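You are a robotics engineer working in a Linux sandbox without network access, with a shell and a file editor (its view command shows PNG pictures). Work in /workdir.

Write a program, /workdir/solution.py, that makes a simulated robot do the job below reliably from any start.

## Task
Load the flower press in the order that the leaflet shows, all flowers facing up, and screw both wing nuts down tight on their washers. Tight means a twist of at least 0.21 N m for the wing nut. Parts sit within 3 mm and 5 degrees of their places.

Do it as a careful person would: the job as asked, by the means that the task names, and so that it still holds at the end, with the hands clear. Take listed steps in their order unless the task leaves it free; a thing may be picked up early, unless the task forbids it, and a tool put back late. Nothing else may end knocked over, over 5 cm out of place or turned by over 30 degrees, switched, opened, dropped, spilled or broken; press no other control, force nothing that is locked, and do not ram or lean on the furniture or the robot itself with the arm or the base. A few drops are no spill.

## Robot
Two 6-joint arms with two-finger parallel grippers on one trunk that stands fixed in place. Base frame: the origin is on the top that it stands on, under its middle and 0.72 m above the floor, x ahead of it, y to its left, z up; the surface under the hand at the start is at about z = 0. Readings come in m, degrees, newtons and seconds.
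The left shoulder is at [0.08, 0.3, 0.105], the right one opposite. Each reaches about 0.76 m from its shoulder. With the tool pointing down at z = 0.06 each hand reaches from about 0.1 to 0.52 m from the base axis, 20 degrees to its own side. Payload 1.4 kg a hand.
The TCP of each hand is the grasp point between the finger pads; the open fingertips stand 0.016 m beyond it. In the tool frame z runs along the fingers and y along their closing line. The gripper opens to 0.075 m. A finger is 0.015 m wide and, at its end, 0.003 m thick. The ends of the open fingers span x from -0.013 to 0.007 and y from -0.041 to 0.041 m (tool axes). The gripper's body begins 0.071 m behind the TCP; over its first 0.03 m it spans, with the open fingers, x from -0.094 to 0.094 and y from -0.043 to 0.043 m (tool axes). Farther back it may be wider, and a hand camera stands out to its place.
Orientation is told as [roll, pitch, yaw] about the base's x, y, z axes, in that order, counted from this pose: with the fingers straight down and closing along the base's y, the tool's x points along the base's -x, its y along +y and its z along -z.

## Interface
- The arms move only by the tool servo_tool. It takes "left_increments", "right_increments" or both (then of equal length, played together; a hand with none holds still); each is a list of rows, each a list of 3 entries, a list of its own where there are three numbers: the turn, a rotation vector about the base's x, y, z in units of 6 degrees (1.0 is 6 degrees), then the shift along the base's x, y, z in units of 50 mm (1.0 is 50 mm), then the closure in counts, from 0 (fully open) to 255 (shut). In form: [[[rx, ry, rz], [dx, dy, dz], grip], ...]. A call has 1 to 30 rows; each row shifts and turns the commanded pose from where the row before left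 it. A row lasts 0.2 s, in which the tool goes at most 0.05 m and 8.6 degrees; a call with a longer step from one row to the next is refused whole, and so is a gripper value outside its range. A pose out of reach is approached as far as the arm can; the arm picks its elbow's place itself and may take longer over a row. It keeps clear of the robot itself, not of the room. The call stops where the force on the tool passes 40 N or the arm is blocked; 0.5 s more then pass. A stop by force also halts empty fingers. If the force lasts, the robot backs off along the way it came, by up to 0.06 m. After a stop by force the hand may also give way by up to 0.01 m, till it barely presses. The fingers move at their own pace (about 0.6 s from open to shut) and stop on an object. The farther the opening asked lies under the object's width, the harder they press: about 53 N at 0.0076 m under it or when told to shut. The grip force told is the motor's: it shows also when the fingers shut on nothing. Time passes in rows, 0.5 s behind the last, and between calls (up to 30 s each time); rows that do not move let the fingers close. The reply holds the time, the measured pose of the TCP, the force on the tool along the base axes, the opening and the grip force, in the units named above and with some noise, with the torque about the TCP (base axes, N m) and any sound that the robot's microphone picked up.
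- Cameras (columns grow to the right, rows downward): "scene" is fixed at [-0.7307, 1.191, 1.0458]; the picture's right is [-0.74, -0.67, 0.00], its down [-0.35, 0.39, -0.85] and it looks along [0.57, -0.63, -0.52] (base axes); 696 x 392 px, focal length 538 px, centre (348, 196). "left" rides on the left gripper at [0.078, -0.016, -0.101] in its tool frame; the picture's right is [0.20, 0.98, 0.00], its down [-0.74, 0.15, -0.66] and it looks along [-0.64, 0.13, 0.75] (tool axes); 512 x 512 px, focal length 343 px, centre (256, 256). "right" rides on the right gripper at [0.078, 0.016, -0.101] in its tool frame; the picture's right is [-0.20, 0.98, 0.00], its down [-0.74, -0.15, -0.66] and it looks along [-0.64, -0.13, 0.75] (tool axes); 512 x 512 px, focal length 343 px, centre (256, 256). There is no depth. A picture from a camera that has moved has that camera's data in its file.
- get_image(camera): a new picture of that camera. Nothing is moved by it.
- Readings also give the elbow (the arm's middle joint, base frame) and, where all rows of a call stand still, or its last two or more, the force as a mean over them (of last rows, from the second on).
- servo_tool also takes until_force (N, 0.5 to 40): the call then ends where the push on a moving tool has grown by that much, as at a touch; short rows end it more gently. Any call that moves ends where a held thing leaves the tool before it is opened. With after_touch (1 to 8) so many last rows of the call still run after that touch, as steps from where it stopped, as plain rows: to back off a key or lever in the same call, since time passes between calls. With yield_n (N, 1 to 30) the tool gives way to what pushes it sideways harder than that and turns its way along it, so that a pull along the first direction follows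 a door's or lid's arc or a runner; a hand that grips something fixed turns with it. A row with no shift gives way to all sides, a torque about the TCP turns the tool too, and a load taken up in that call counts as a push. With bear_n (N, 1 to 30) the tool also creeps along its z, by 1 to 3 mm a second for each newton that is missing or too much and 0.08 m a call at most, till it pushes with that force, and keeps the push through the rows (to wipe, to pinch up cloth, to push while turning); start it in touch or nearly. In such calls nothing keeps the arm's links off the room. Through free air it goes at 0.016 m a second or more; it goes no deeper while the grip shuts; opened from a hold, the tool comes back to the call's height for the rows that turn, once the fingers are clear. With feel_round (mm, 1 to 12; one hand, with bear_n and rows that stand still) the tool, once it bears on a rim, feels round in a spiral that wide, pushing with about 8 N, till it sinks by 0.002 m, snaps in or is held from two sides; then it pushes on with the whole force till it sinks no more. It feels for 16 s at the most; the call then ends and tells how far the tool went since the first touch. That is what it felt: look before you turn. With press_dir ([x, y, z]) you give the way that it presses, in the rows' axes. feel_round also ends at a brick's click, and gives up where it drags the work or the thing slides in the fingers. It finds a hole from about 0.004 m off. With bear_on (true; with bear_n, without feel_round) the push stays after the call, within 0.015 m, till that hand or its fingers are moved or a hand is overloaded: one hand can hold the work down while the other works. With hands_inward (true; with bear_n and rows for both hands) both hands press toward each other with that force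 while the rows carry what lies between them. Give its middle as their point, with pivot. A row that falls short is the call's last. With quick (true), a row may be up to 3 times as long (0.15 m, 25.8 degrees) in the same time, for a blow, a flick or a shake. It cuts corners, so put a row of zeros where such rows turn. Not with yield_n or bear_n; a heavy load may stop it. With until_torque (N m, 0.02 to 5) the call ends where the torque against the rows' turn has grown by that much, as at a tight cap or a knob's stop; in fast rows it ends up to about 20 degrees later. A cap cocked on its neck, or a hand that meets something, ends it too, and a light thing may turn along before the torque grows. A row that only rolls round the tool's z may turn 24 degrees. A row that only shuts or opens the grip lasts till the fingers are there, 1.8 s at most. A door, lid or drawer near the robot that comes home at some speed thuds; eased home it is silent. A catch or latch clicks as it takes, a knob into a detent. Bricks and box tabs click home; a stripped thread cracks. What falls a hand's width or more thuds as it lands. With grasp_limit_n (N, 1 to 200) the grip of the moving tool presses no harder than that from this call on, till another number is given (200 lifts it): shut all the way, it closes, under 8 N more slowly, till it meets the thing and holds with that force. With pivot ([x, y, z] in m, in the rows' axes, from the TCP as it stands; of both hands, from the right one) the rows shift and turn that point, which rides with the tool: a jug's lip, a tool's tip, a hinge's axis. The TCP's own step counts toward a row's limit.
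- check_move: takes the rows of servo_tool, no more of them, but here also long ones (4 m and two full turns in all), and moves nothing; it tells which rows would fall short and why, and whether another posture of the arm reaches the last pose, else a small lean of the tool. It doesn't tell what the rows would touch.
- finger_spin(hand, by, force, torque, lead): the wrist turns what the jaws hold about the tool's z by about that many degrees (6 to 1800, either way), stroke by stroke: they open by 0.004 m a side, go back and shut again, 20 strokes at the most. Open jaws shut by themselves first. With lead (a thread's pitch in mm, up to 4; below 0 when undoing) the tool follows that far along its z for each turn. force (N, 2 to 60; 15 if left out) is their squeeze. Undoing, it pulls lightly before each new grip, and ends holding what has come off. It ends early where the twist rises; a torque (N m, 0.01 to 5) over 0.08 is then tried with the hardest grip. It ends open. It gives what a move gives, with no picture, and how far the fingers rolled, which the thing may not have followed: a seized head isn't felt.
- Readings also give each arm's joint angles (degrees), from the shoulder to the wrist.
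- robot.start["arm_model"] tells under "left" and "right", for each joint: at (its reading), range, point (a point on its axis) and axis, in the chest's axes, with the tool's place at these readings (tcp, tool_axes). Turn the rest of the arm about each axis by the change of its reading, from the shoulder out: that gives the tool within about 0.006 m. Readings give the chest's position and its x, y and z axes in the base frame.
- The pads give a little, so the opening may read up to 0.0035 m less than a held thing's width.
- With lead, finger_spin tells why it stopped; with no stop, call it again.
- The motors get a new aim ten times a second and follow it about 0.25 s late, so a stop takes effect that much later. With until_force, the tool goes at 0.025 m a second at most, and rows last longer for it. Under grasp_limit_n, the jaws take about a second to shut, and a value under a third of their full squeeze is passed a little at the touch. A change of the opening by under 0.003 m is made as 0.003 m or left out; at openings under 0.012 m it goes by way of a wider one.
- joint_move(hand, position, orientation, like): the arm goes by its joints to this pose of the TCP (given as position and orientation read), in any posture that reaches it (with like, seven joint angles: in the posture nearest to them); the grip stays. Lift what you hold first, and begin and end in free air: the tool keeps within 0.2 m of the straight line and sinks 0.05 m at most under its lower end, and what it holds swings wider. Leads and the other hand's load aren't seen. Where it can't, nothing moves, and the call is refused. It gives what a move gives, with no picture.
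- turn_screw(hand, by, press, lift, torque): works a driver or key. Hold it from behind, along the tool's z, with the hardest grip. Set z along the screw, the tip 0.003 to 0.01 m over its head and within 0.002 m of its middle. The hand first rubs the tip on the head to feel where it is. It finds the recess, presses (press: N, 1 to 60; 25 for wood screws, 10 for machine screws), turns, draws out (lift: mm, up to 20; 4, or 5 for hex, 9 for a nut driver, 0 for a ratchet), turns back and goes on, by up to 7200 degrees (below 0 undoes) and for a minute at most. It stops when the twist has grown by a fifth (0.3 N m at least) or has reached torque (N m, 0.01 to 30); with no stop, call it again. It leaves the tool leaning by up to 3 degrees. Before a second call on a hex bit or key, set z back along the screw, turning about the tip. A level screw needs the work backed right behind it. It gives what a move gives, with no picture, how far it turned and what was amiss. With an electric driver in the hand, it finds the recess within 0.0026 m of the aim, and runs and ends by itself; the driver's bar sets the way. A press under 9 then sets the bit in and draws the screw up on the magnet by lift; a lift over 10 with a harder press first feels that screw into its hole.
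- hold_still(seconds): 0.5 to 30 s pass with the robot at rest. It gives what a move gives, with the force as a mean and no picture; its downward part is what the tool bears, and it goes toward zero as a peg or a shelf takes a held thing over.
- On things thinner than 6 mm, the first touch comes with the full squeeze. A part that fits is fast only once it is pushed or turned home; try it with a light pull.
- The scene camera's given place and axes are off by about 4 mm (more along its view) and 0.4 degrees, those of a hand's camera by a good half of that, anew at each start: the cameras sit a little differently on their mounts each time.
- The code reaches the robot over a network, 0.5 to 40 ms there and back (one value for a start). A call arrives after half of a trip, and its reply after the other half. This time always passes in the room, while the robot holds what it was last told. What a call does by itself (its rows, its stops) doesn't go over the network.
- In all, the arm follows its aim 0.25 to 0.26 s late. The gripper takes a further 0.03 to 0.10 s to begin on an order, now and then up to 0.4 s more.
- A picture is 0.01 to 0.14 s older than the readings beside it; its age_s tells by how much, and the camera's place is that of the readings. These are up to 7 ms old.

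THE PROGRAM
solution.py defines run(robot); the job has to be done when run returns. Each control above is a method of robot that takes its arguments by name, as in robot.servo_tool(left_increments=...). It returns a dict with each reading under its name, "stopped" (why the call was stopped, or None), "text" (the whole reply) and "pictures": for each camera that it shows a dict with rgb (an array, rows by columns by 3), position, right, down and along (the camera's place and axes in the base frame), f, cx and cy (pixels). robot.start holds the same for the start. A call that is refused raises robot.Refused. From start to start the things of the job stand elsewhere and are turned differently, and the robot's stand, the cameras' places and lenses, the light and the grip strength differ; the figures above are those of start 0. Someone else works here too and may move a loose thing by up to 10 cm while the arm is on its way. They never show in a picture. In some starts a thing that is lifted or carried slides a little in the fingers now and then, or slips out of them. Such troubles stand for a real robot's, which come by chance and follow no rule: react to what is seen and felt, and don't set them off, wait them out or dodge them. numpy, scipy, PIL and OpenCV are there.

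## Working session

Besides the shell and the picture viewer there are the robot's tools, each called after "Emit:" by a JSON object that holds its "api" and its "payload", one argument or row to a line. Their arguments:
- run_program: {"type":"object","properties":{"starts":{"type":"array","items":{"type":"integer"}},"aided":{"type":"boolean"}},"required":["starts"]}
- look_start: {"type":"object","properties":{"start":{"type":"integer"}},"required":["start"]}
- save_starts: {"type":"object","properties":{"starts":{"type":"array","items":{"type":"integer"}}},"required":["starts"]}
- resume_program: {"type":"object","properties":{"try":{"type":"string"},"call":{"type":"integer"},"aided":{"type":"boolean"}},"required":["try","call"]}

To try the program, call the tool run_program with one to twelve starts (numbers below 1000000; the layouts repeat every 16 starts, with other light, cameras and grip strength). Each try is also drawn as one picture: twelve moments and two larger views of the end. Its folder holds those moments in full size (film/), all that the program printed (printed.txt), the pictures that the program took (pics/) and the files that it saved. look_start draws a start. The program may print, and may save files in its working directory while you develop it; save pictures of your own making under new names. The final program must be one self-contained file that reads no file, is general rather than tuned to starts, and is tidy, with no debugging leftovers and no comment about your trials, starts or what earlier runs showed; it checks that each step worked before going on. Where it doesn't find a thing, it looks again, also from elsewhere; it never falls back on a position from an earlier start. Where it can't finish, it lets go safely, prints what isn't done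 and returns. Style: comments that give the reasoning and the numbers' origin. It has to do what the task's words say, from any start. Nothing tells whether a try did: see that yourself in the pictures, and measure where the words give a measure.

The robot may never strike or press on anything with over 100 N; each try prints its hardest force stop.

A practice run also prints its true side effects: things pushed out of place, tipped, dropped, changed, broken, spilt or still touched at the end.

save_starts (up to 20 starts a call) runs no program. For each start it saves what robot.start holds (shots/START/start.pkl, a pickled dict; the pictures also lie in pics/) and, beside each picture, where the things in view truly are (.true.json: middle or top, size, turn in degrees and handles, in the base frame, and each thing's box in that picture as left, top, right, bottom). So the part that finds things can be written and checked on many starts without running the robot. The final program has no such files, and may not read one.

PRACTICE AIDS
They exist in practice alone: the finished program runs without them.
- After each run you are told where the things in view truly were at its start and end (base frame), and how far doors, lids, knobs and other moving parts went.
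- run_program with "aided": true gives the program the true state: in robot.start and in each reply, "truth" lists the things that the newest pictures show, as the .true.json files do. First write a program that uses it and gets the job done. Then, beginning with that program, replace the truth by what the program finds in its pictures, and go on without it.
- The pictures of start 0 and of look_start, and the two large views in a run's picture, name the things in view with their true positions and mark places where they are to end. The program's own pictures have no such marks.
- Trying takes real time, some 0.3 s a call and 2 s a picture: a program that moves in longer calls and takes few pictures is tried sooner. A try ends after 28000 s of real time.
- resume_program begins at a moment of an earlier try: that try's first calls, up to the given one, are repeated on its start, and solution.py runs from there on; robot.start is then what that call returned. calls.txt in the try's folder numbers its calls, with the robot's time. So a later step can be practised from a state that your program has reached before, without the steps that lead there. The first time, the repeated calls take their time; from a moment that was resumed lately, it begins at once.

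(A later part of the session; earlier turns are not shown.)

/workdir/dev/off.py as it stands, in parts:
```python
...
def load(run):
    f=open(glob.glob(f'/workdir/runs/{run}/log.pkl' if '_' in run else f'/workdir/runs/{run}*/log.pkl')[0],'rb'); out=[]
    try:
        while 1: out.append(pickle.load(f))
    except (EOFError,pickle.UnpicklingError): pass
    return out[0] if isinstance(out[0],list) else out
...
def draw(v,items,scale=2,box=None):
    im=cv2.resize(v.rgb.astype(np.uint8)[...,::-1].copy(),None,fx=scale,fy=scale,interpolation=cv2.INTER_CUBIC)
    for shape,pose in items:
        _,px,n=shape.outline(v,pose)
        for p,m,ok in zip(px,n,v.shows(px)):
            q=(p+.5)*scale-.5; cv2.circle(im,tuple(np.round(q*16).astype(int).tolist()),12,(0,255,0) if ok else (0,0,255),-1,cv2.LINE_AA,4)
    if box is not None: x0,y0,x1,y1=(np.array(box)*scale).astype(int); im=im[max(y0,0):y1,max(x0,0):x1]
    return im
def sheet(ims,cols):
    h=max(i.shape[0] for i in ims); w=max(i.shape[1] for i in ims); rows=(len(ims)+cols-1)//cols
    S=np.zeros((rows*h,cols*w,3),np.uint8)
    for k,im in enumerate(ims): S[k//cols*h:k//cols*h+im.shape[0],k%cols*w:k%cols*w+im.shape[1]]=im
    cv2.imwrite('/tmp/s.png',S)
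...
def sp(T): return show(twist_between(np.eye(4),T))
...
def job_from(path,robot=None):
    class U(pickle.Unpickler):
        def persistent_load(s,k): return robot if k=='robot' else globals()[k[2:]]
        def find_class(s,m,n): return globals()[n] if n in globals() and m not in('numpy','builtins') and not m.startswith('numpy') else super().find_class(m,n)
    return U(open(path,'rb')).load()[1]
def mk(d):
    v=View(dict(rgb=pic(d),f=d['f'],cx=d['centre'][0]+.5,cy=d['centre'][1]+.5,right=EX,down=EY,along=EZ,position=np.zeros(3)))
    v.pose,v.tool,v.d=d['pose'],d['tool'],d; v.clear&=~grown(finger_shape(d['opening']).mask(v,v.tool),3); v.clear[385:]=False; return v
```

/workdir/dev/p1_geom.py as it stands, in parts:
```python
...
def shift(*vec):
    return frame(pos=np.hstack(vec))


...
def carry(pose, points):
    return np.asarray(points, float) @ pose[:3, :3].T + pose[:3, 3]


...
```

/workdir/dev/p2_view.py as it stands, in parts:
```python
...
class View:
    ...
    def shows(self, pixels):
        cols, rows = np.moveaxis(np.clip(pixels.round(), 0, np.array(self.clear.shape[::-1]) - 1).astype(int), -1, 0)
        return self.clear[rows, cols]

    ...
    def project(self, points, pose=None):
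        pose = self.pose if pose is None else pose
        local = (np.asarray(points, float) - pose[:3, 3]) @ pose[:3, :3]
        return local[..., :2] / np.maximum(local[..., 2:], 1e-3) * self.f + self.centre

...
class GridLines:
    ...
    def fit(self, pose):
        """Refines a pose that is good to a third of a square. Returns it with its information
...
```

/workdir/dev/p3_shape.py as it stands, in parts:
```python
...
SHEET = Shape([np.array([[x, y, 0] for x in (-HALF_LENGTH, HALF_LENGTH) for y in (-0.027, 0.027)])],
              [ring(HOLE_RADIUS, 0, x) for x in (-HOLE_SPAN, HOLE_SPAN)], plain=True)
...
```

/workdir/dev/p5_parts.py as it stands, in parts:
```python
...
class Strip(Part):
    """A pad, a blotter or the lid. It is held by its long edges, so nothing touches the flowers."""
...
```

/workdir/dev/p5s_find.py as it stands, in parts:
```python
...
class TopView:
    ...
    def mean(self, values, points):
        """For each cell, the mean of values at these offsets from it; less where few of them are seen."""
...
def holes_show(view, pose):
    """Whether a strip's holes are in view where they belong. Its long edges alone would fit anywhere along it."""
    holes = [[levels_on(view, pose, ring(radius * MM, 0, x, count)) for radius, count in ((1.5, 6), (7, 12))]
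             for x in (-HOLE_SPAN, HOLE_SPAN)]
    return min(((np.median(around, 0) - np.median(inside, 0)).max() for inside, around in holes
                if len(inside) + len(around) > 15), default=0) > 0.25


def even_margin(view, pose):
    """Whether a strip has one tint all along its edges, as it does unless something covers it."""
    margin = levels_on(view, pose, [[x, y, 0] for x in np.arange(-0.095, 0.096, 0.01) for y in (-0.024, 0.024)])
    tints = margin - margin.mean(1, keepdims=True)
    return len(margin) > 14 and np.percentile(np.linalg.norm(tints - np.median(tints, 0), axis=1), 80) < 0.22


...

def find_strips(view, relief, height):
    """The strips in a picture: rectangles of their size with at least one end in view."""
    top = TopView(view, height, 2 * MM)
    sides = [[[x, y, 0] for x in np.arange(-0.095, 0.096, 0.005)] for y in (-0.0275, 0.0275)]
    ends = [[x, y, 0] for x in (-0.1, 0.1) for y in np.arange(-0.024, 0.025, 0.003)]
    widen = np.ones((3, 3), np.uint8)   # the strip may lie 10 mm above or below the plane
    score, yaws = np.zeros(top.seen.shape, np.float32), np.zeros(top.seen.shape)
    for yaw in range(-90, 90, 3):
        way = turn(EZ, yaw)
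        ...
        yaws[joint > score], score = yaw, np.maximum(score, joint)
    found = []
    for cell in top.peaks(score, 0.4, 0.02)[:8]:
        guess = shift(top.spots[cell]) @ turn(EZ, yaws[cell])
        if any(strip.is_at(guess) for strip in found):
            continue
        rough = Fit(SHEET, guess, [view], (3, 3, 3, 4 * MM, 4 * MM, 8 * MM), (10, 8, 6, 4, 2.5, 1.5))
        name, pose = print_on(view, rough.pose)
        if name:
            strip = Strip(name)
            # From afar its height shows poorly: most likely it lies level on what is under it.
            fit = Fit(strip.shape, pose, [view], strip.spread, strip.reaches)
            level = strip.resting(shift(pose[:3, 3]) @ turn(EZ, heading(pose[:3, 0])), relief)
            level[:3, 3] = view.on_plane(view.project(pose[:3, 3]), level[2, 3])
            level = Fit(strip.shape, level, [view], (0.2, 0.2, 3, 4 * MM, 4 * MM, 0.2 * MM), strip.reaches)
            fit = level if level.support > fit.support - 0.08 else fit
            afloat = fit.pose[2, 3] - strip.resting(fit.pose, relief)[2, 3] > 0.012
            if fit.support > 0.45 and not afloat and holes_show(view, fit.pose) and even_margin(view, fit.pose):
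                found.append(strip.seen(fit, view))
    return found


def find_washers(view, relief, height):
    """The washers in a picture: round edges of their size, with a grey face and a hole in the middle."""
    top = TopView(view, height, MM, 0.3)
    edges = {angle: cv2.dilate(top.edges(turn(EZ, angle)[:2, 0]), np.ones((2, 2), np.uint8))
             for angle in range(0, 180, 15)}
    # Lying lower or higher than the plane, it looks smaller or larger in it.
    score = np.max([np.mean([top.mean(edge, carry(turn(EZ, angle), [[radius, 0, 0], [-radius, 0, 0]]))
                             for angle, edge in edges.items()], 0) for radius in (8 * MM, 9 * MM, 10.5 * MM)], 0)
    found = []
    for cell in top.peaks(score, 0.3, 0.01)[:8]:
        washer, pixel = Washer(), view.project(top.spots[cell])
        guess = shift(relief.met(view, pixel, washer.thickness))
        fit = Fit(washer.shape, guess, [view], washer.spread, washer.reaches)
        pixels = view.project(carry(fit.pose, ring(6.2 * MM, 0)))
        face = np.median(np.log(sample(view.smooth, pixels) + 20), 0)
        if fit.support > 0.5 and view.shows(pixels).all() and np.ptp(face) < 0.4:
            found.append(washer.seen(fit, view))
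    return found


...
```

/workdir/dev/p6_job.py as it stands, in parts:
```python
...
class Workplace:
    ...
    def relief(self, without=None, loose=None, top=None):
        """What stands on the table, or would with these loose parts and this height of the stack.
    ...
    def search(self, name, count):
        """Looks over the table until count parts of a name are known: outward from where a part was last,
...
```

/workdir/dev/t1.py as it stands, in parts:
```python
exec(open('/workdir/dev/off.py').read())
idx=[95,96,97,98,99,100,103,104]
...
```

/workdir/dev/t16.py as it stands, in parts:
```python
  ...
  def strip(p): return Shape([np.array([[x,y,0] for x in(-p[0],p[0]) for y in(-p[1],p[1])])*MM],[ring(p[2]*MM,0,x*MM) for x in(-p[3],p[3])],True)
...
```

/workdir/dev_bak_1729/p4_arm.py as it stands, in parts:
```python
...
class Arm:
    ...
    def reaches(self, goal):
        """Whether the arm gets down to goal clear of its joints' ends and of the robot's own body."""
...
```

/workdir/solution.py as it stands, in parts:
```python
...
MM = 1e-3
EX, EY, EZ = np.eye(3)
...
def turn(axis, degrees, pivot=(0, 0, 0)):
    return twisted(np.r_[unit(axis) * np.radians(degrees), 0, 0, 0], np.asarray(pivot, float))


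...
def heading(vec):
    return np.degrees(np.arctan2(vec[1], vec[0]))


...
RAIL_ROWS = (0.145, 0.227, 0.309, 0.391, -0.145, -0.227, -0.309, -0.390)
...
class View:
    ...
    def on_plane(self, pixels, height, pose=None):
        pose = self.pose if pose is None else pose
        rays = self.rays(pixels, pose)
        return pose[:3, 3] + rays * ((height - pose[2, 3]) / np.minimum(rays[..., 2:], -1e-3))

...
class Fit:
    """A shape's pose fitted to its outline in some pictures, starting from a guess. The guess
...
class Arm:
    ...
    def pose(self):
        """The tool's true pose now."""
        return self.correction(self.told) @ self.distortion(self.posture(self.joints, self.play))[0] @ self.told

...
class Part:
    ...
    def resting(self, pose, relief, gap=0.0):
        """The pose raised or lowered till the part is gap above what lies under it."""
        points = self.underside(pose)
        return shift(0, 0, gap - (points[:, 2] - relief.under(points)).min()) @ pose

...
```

```bash
cd /workdir; grep -n -E "checkpoint|grip |closed|gripped|track|entered|RECOVER" runs/063_start235/debug.txt | tail -42 | cut -c1-170; echo; sed -n '/checkpoint L7/,$p' runs/063_start233/debug.txt | cut -c1-170 | head -40; grep -n "note lid" runs/063_start233/debug.txt | cut -c1-170
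```

```text
106:[48 #199] track [  0.05   0.03 -89.65   0.88  -0.73  59.05] slip [-0.13 -0.08  0.08  0.08  0.16 -0.23] 0.54 0.54
108:[48 #199] entered [-0.07 -0.66  0.36 -0.63] [-3.77 -3.99]
112:[49 #206] checkpoint L3 206
113:[49 #208] grip right yellow blotter True 15 0 0 [ -20.24 -309.07   28.17] 35 0.002
117:[51 #216] closed 0.0536 4.2 [ 0.4 -0.3 -0.4]
118:[52 #217] gripped [ 0.1   0.18 -0.11  0.09  0.42  0.13] 0.81 [  -0.14 -165.32   -0.28  -17.21    0.06   15.17]
119:[53 #221] track [  -0.14    0.54    0.     -0.96 -231.21   37.64] slip [ 0.02  0.05 -0.01 -0.03  0.01  0.05] 0.8 0.8
121:[53 #228] grip left yellow blotter True 28 0 0 [ -22.37 -230.     28.13] 12 0.002
124:[55 #236] closed 0.0536 5.4 [-2.4 10.3 -1.7]
125:[56 #237] gripped [ 1.51  0.33 -0.67  0.13 -1.19  2.56] 0.17 [   1.6  -151.59    2.23  -15.     -0.23   19.05]
126:[56 #241] RECOVER the yellow blotter has slipped out of the left hand
127:[56 #242] checkpoint r242 242
131:[58 #250] grip left yellow blotter True 15 0 -12 [ -33.85 -150.05   34.64] 29 0.002
134:[60 #258] closed 0.0536 7.1 [ 1.5 -3.6  4.2]
135:[61 #259] gripped [-0.07  0.02  0.28  0.11 -0.56 -0.36] 0.62 [  -0.39 -165.19    0.02  -14.96   -0.01   19.98]
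136:[62 #262] track [  0.63  -1.02 -89.7    1.9   -1.47  74.12] slip [ 0.36  0.06  0.06  0.18  0.07 -0.24] 0.52 0.52
138:[63 #270] track [  1.97   2.4  -89.76  -0.6    1.24  55.48] slip [-0.19  2.63 -0.02 -0.15 -0.06 -0.79] 0.54 0.24
140:[63 #270] entered [-1.33  1.28 -1.28  1.5 ] [-1.46 -9.57]
141:[64 #272] track [  0.39   0.68 -89.8    0.08   0.41  55.09] slip [-0.06  0.73 -0.06  0.09  0.09 -0.5 ] 0.54 0.53
143:[64 #272] entered [-0.67  0.52 -0.69  0.56] [-4.77 -6.7 ]
147:[65 #279] checkpoint L4 279
148:[65 #280] grip left pad True 15 0 0 [-19.89 309.32  28.35] 36 0.002
151:[67 #286] closed 0.0536 7.0 [1.1 0.3 1.3]
152:[68 #287] gripped [-0.24  0.35 -0.27  0.2   0.88 -0.6 ] 0.56 [   0.36 -165.53    0.04  -17.44   -0.18   13.44]
153:[69 #291] track [ -0.03   0.43 -90.12  -0.74  -0.56  75.72] slip [-0.23  0.19 -0.01  0.02  0.06 -0.4 ] 0.55 0.55
155:[70 #296] track [ -0.29   0.12 -89.7   -0.26   1.43  59.84] slip [-0.24 -0.03  0.05  0.02  0.08  0.1 ] 0.51 0.5
157:[70 #296] entered [-0.24  0.66 -0.15  0.69] [-3.47 -3.07]
161:[71 #302] checkpoint L5 302
162:[71 #303] grip left purple blotter True 28 0 0 [ -40.36 -145.36   27.3 ] 34 0.002
165:[73 #311] closed 0.0536 4.8 [ 2.4 -6.9 -0.2]
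166:[74 #312] gripped [ 0.09 -0.02  0.38  0.26 -0.79 -0.03] 0.61 [  -0.31 -151.93    0.52  -30.12    0.14   28.7 ]
167:[75 #316] track [ -0.34   0.44 -89.87  -1.35   2.08  72.95] slip [-0.06 -0.08 -0.    0.03  0.03  0.06] 0.55 0.55
169:[76 #320] track [ -0.21   0.34 -89.66   0.39  -0.06  57.65] slip [-0.06 -0.08  0.   -0.01  0.02 -0.01] 0.49 0.49
171:[76 #320] entered [-0.44 -0.47 -0.01 -0.47] [-3.21 -3.49]
175:[77 #326] checkpoint L6 326
176:[77 #327] grip left pad True 15 0 0 [-19.72 390.49  27.93] 44 0.002
179:[79 #333] closed 0.0536 6.7 [4.2 3.3 1.4]
180:[80 #334] gripped [-0.18 -0.15  0.06  0.32 -0.35 -0.3 ] 0.54 [  -0.62 -165.47   -0.42  -16.65   -0.01   12.21]
181:[81 #338] track [  0.33   0.09 -89.87   0.88   0.7   76.09] slip [ 0.37  0.14  0.06 -0.08  0.1  -0.11] 0.56 0.56
183:[82 #343] track [  0.62  -0.01 -89.74   0.39   0.05  59.15] slip [ 0.37  0.24 -0.04  0.1   0.11 -0.29] 0.5 0.49
185:[82 #343] entered [-0.3  -0.32 -0.1  -0.29] [-3.1  -4.31]
189:[83 #349] checkpoint L7 349

[73 #288] checkpoint L7 288
[77 #305] look 78 r look_at [-0.34 -0.22  0.28 -2.63  1.56 -1.44]
[83 #324] note pad [  7.72  -6.57 -89.22  23.84  26.09  15.7 ] 0.58 164 0 True
[83 #324] note pad [ -0.25   0.12 -89.91  -4.52  -4.33  43.92] 0.62 245 0 True
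[87 #347] look 88 l look_at [ 1.    0.97  0.11  3.12 -3.38  3.03]
[88 #351] look 89 r look_at UNFIXED
[89 #356] look 90 l look_at [ 0.74  1.92  0.66  3.77 -3.35  5.82]
[90 #362] look 91 r look_at UNFIXED
[92 #368] note pad [  3.9   -5.82 -91.3   36.45   6.88  14.92] 0.69 162 0 False
[98 #401] look 99 r look_at UNFIXED
```

```bash
cd /workdir/dev; cat > /tmp/l1.py <<'E'
exec(open('/workdir/dev/off.py').read())
log=load('063_start233'); lid=shift(0,-.39,.025)
ims=[]
for k,d in enumerate(log):
    v=mk(d); px=v.project(carry(lid,Strip.FACE)); s=v.shows(px).mean()
    if s>.3 and np.linalg.norm(v.eye-lid[:3,3])<.42:
        print(k,d['tag'],d['hand'],round(s,2),d['fixed'],round(np.linalg.norm(v.eye-lid[:3,3]),2))
        im=draw(v,[],1); cv2.putText(im,str(k),(5,20),0,.7,(0,0,255),2); ims.append(im)
sheet(ims[:9],3)
E
python3 /tmp/l1.py
```

```text
1 calibrate right 0.42 True 0.31
2 calibrate right 0.87 False 0.25
4 calibrate right 0.71 True 0.3
7 calibrate right 0.8 False 0.19
46 straddle right 0.43 True 0.18
47 straddle right 0.3 True 0.17
48 pick right 0.32 True 0.17
77 look_at right 0.67 True 0.39
85 look_at right 0.44 True 0.41
87 look_at right 0.9 True 0.27
89 look_at right 0.62 False 0.2
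95 look_at right 0.82 True 0.25
97 look_at right 0.72 True 0.23
```

View /tmp/s.png

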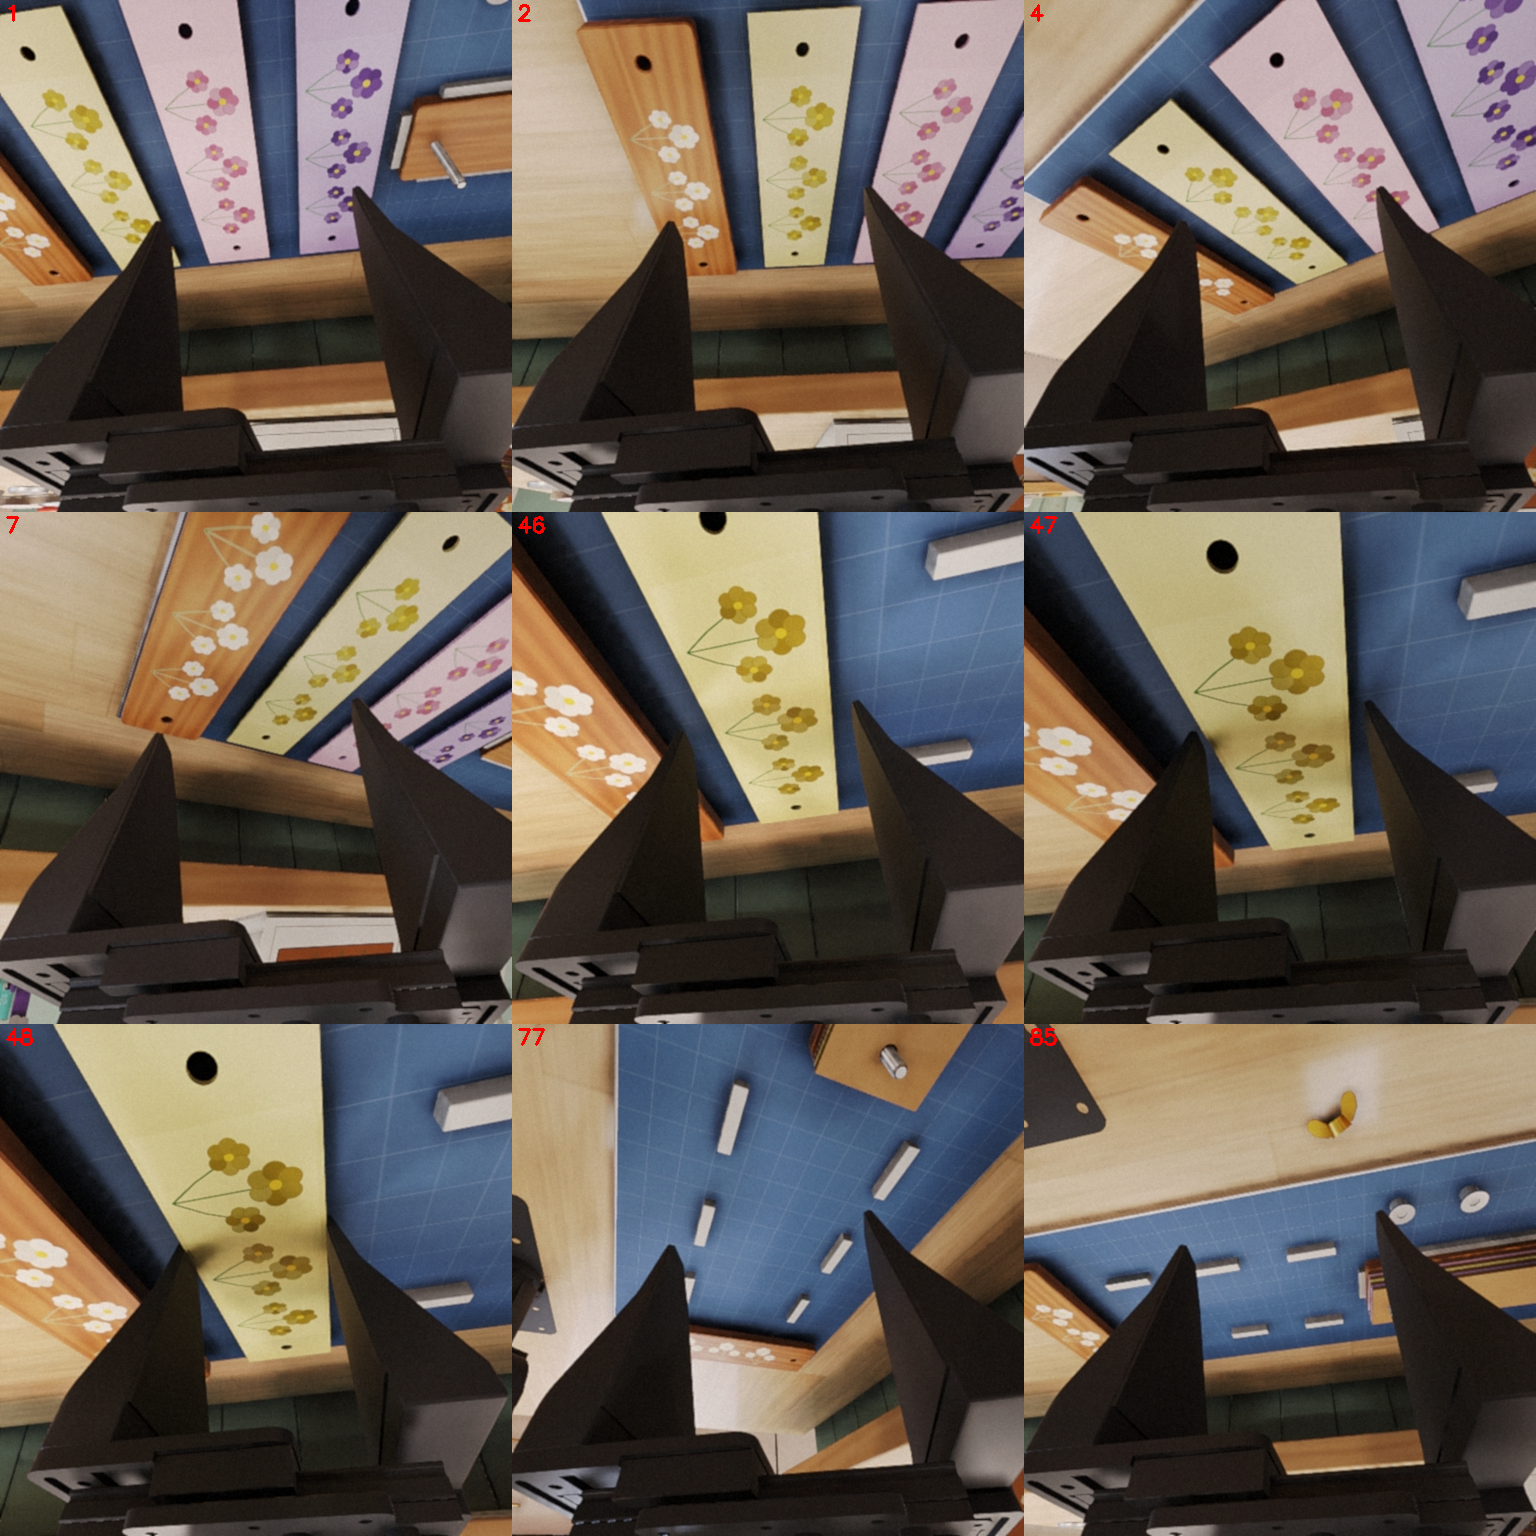

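```bash
cd /workdir/dev; cat > /tmp/l2.py <<'E'
exec(open('/workdir/dev/off.py').read())
import inspect
log=load('063_start233'); job=job_from('/workdir/runs/063_start233/ck_L7.pkl'); relief=job.relief(loose=[])
src=open('/workdir/dev/p5s_find.py').read(); src=src[src.index('def find_strips'):src.index('def find_washers')]
src=src.replace("        if name:\n","        print('  peak',round(score[cell],2),sp(guess)[2:5],'rough',sp(rough.pose),round(rough.support,2),name); ITEMS.append((SHEET,rough.pose))\n        if name:\n")
src=src.replace("            if fit.support > 0.45","            print('     ',sp(fit.pose),round(fit.support,2),afloat,holes_show(view,fit.pose),even_margin(view,fit.pose))\n            if fit.support > 0.45")
exec(src); ims=[]
for k in (2,4,7,87,89,95,97):
    v=mk(log[k]); ITEMS=[]; print(k); find_strips(v,relief,.014 if k>10 else .018)
    if k>4: ims.append(draw(v,ITEMS[:2],1))
sheet(ims,3)
E
python3 /tmp/l2.py | cut -c1-150
```

```text
2
  peak 0.77 [   0.      0.96 -307.11] rough [  -0.05   -0.07    0.51    0.   -306.83   19.99] 0.73 yellow blotter
      [  -0.06   -0.06    0.51   -0.01 -306.83   20.01] 0.73 False True True
  peak 0.64 [   0.      6.96 -389.11] rough [  -1.29    0.73    0.41    1.19 -386.93   27.68] 0.44 lid
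      [   1.02   -1.4     0.94    5.63 -390.31   21.27] 0.52 False True True
  peak 0.59 [   0.      2.96 -359.11] rough [   2.74   -5.2     1.78    9.95 -362.45    6.21] 0.19 None
  peak 0.58 [   3.      0.96 -143.11] rough [   1.65    0.8     1.22    0.83 -143.14   19.94] 0.65 purple blotter
      [   1.71    0.78    1.18    0.81 -143.07   19.89] 0.65 False True True
  peak 0.57 [   0.     -1.04 -225.11] rough [   1.79   -0.38    0.49   -0.09 -225.34   19.59] 0.68 pink blotter
      [   1.92   -0.49    0.44    0.01 -225.29   19.48] 0.68 False True True
4
  peak 0.76 [   0.     -2.47 -308.33] rough [  -0.85   -0.04   -0.01   -0.62 -308.36   17.71] 0.75 yellow blotter
      [  -0.39   -0.09    0.03   -0.42 -308.68   17.23] 0.71 False True True
  peak 0.73 [   0.     -0.47 -224.33] rough [  -0.04   -0.37    0.1    -0.83 -226.55   18.41] 0.75 pink blotter
      [  -0.19   -0.01    0.05   -0.66 -226.74   17.3 ] 0.72 False True True
  peak 0.62 [   0.      5.53 -396.33] rough [  -2.11   -0.82    1.      1.77 -393.     22.14] 0.52 lid
      [   0.01   -0.08   -3.31   -0.13 -395.21   25.03] 0.29 False False False
  peak 0.59 [   0.     -0.47 -168.33] rough [  -2.76   -4.26   -0.97    2.34 -166.72    8.74] 0.16 None
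  peak 0.56 [   0.     -0.47 -366.33] rough [   6.77    1.6    -2.32    2.19 -372.12   18.43] 0.14 None
  peak 0.54 [   0.     -0.47 -278.33] rough [   3.64   -3.25    1.4     3.31 -283.2    10.09] 0.38 None
7
  peak 0.77 [   0.     -2.75 -307.05] rough [   0.99   -0.11   -0.1    -2.28 -308.51   17.3 ] 0.65 yellow blotter
      [   0.44   -0.04   -0.05   -2.25 -308.38   17.25] 0.61 False True True
  peak 0.69 [   0.     -0.75 -227.05] rough [   0.72    0.3     0.09   -2.22 -226.93   17.7 ] 0.59 pink blotter
      [   0.29    0.03   -0.09   -2.02 -226.16   17.08] 0.55 False True True
  peak 0.65 [   0.      7.25 -387.05] rough [   3.4     0.04    0.16   -8.52 -391.9    29.76] 0.5 lid
      [   0.02   -0.05    0.13   -2.02 -389.38   25.02] 0.69 False True True
87
  peak 0.62 [   0.     -1.76 -400.56] rough [  -2.03   -1.13    1.26   -0.58 -391.89   22.72] 0.56 lid
      [   7.95   -2.      2.53   -0.37 -397.34   22.89] 0.5 False False False
  peak 0.56 [  87.     84.24 -272.56] rough [   2.49    1.94   90.18   86.64 -272.21   12.65] 0.45 None
  peak 0.51 [   0.     54.24 -400.56] rough [  -4.59   -0.95    0.93   52.87 -398.24   16.08] 0.44 None
  peak 0.5 [   0.    112.24 -402.56] rough [  -4.76    0.42   -0.76  112.02 -399.95   14.81] 0.39 None
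  peak 0.49 [ -87.    -89.76 -272.56] rough [  -0.57    2.96  -90.22  -87.98 -262.43   18.66] 0.4 None
  peak 0.47 [ -90.     82.24 -306.56] rough [  -1.02    2.97  -89.08   87.7  -303.98   11.26] 0.32 None
  peak 0.46 [  87.     84.24 -330.56] rough [   0.9     2.49   88.64   86.82 -330.53   11.8 ] 0.27 None
  peak 0.43 [   0.    -73.76 -400.56] rough [  -3.42   -1.45    1.71  -73.09 -398.2    16.59] 0.34 None
89
  peak 0.45 [  -3.     12.12 -392.69] rough [   0.63   -0.45    0.18   18.57 -397.08    4.56] 0.29 None
  peak 0.42 [  -3.    110.12 -396.69] rough [   2.1     1.25   -0.42  113.22 -396.03    8.04] 0.21 None
  peak 0.41 [  -3.     62.12 -394.69] rough [   0.65   17.36   -6.1    62.29 -395.56    8.47] 0.25 None
95
  peak 0.63 [   0.      1.04 -395.89] rough [  -4.34   -0.73    0.41    1.42 -391.8    21.02] 0.41 lid
      [   1.08   -4.21    2.02    3.92 -397.91   15.82] 0.45 False True True
  peak 0.54 [   0.     59.04 -393.89] rough [  -4.63    2.98   -1.08   52.5  -393.31   17.11] 0.28 lid
      [   0.18    3.05   -1.36   59.7  -398.93   12.99] 0.31 False False True
  peak 0.53 [   0.    -82.96 -395.89] rough [  -5.42   -1.56    0.82  -89.35 -393.69   17.66] 0.44 None
  peak 0.49 [   0.    -36.96 -393.89] rough [  -6.43   -1.38    0.73  -43.25 -393.73   17.42] 0.53 None
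  peak 0.49 [ -90.     79.04 -263.89] rough [  -3.75    3.87  -89.81   81.38 -263.34   17.34] 0.27 pad
      [  -3.7     3.42  -90.14   83.41 -262.77   15.53] 0.28 False False True
  peak 0.47 [ -90.    -32.96 -249.89] rough [  -2.46    2.39  -89.98  -35.19 -247.71   20.57] 0.25 None
  peak 0.46 [ -81.    -82.96 -327.89] rough [   0.88   -4.22  -82.44  -76.29 -331.78   -0.04] 0.07 None
  peak 0.46 [ -90.    -68.96 -463.89] rough [  -0.49   -1.1   -89.91  -70.61 -466.75   16.84] 0.3 None
97
  peak 0.59 [   0.     10.78 -388.14] rough [   2.66   -0.39   -0.08    1.29 -392.17   30.3 ] 0.47 lid
      [   0.03    0.07    0.24    1.37 -390.31   25.08] 0.56 False False True
  peak 0.53 [   0.    -83.22 -388.14] rough [   3.59    0.02    0.08  -96.18 -392.11   29.59] 0.49 None
  peak 0.51 [  84.     86.78 -258.14] rough [   1.7     4.54   87.57   88.02 -259.21   11.39] 0.37 pad
      [   1.9     4.33   88.06   87.88 -258.91   11.4 ] 0.38 False False True
  peak 0.51 [   0.     58.78 -388.14] rough [   4.92    3.41    0.03   47.89 -391.67   24.07] 0.26 None
  peak 0.49 [ -87.     78.78 -318.14] rough [  -4.05    2.37  -89.03   81.09 -318.5    18.03] 0.28 None
  peak 0.48 [   0.    -55.22 -388.14] rough [   4.04   -0.19   -0.02  -69.72 -392.03   29.33] 0.49 None
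  peak 0.41 [   0.    100.78 -388.14] rough [   3.41    7.58    0.25   90.29 -391.06   15.77] 0.2 None
  peak 0.41 [  87.     26.78 -256.14] rough [  -3.69   -1.61   88.58   24.65 -258.62   12.9 ] 0.28 None
```

View /tmp/s.png

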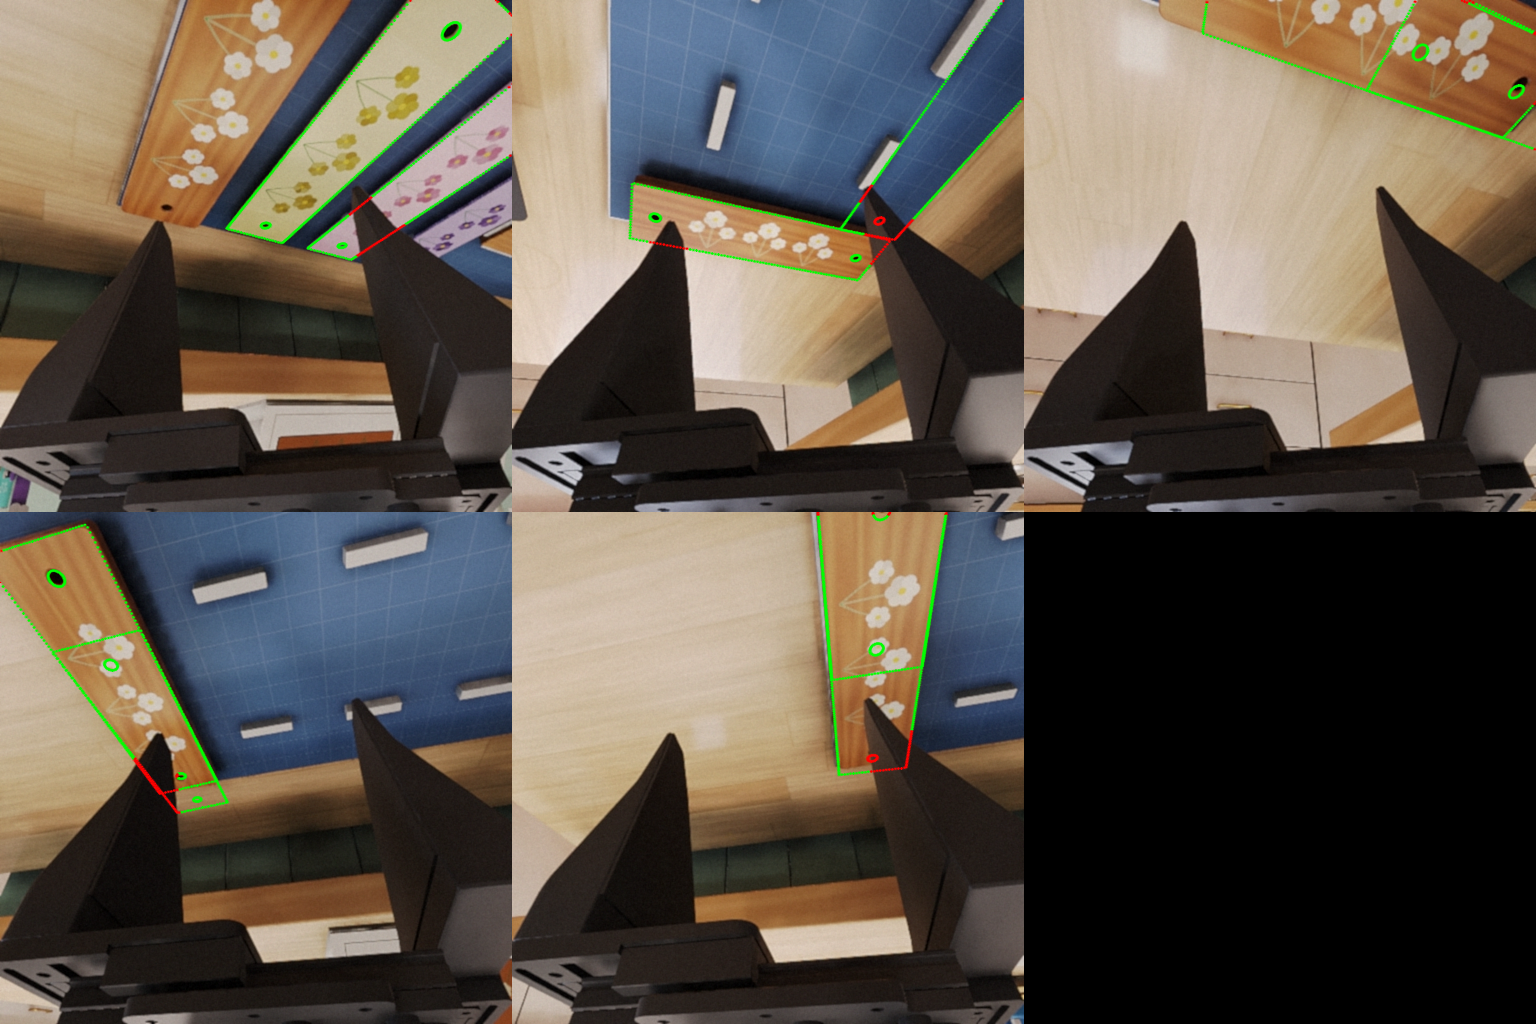

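```bash
cd /workdir/dev; nproc; grep -n "def best_fit" -A22 p3_shape.py; grep -n "^BOARD\|^SHEET" -A2 p3_shape.py
cat > /tmp/c1.py <<'E'
exec(open('/workdir/dev/off.py').read())
import os,re
out=[]
for p in sorted(glob.glob('/workdir/runs/*/log.pkl')):
    run=p.split('/')[3]
    if not (int(run[:3]) in (33,36,41,50,53,63)): continue
    try: log=load(run)
    except Exception as e: continue
    if not log or log[0]['tag']!='calibrate': continue
    txt=open(p.replace('log.pkl','debug.txt')).read()
    m=re.search(r'\[(\d+) #\d+\] grip \w+ lid',txt); last=int(m.group(1)) if m else len(log)
    for k,d in enumerate(log[:last]):
        if d['tag'] not in('calibrate','look_at') or (d['tag']=='calibrate' and not d['fixed'] and k%9<4): continue
        v=mk(d)
        for sgn in (-1,):
            lid=shift(0,sgn*.39,.025); s=v.shows(v.project(carry(lid,Strip.FACE))).mean()
            if s>.5 and np.linalg.norm(v.eye-lid[:3,3])<.33: out.append((run,k,s,d))
print(len(out),len({o[0] for o in out})); pickle.dump(out,open('/tmp/lids.pkl','wb'))
E
python3 /tmp/c1.py
```

```text
2
114:def best_fit(shape, guesses, views, spread, reaches, enough=1.0, **options):
115-    """The best of the fits from several guesses; the first one with enough support will do."""
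116-    best = None
117-    for guess in guesses:
118-        fit = Fit(shape, guess, views, spread, reaches, **options)
119-        best = fit if best is None or fit.support > best.support else best
120-        if best.support > enough:
121-            break
122-    return best
123-
124-
125-def rounded_outline(half_width, radius, z, inset=0.0):
126-    arc = np.array([[np.cos(a), np.sin(a)] for a in np.radians([0, 30, 60, 90])]) * (radius - inset)
127-    corner = arc + [HALF_LENGTH - radius, half_width - radius]
128-    return np.array([[sx * x, sy * y, z] for sx in (-1, 1) for sy in (-1, 1) for x, y in corner])
129-
130-
131-# The flat parts: origin in the middle of the top face, x along them. A pad's or a blotter's top
132-# face stands out from its darker sides. The lid's does not, so its whole silhouette is used.
133-SHEET = Shape([np.array([[x, y, 0] for x in (-HALF_LENGTH, HALF_LENGTH) for y in (-0.027, 0.027)])],
134-              [ring(HOLE_RADIUS, 0, x) for x in (-HOLE_SPAN, HOLE_SPAN)], plain=True)
135-BOARD = Shape([np.vstack([rounded_outline(0.028, 4 * MM, z * MM, inset * MM)
136-                          for z, inset in ((0, 0.8), (-0.8, 0), (-9.2, 0), (-10, 0.8))])],
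133:SHEET = Shape([np.array([[x, y, 0] for x in (-HALF_LENGTH, HALF_LENGTH) for y in (-0.027, 0.027)])],
134-              [ring(HOLE_RADIUS, 0, x) for x in (-HOLE_SPAN, HOLE_SPAN)], plain=True)
135:BOARD = Shape([np.vstack([rounded_outline(0.028, 4 * MM, z * MM, inset * MM)
136-                          for z, inset in ((0, 0.8), (-0.8, 0), (-9.2, 0), (-10, 0.8))])],
137-              [ring(HOLE_RADIUS, -0.8 * MM, x) for x in (-HOLE_SPAN, HOLE_SPAN)])
107 33
```

```bash
cd /workdir; cp final_v4.py solution.py; cd dev; cat > /tmp/c2.py <<'E'
exec(open('/workdir/dev/off.py').read())
from multiprocessing import Pool
cv2.setNumThreads(1)
data=pickle.load(open('/tmp/lids.pkl','rb')); job=job_from('/workdir/runs/063_start233/ck_L0.pkl'); relief=job.relief(loose=[])
src=open('/workdir/dev/p5s_find.py').read(); src=src[src.index('def find_strips'):src.index('def find_washers')]
old=src[src.index("            fit = Fit(strip.shape, pose, [view], strip.spread"):src.index("            afloat =")]
new='''            level = strip.resting(shift(pose[:3, 3]) @ turn(EZ, heading(pose[:3, 0])), relief)
            level[:3, 3] = view.on_plane(view.project(pose[:3, 3]), level[2, 3])
            level, fit = (max((Fit(strip.shape, start, [view], spread, strip.reaches[first:]) for first in (0, 2)),
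                              key=lambda fit: fit.support)
                          for start, spread in ((level, (0.2, 0.2, 3, 4 * MM, 4 * MM, 0.2 * MM)), (pose, strip.spread)))
            fit = level if level.support > fit.support - 0.08 else fit
'''
exec(src.replace(old,new).replace('def find_strips','def f1'))
new2='''            fit = Fit(strip.shape, pose, [view], strip.spread, strip.reaches)
            level = strip.resting(shift(pose[:3, 3]) @ turn(EZ, heading(pose[:3, 0])), relief)
            level[:3, 3] = view.on_plane(view.project(pose[:3, 3]), level[2, 3])
            level = max((Fit(strip.shape, level, [view], (0.2, 0.2, 3, 4 * MM, 4 * MM, 0.2 * MM), strip.reaches[first:]) for first in (0, 2)),key=lambda fit: fit.support)
            fit = level if level.support > fit.support - 0.08 else fit
'''
exec(src.replace(old,new2).replace('def find_strips','def f2'))
def one(i):
    run,k,s,d=data[i]; v=mk(d); r=[]
    for f in (find_strips,f1,f2):
        got=f(v,relief,.018 if d['tag']=='calibrate' else .014)
        good=[g for g in got if g.name=='lid' and np.linalg.norm(g.pose[:3,3]-[0,-.39,.025])<.012]
        bad=[g for g in got if min(np.linalg.norm(g.pose[:2,3]-[0,y]) for y in RAIL_ROWS)>.015]
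        r.append((len(good),len(good) and np.linalg.norm(good[0].pose[:3,3]-[0,-.39,.025])<.004,len(got)-len(good)-len(bad),len(bad)))
    return r
with Pool(2) as p: R=np.array(p.map(one,range(len(data))),float)
print(len(R)); print(R.sum(0))
for d,r in zip(data,R):
    if d[0].startswith('063_start233') or r[0,0]>r[1:,0].min(): print(d[0],d[1],r[:,0])
E
time OMP_NUM_THREADS=1 OPENBLAS_NUM_THREADS=1 python3 /tmp/c2.py
```

```text
107
[[ 73.  57. 218.   1.]
 [ 81.  72. 218.   1.]
 [ 81.  71. 218.   1.]]
063_start233 4 [0. 0. 0.]
063_start233 7 [1. 1. 1.]
063_start233 87 [0. 1. 1.]
063_start233 89 [0. 0. 0.]
063_start233 95 [0. 1. 1.]
063_start233 97 [0. 0. 0.]
real	3m46.373s
user	7m8.910s
sys	0m0.671s
```

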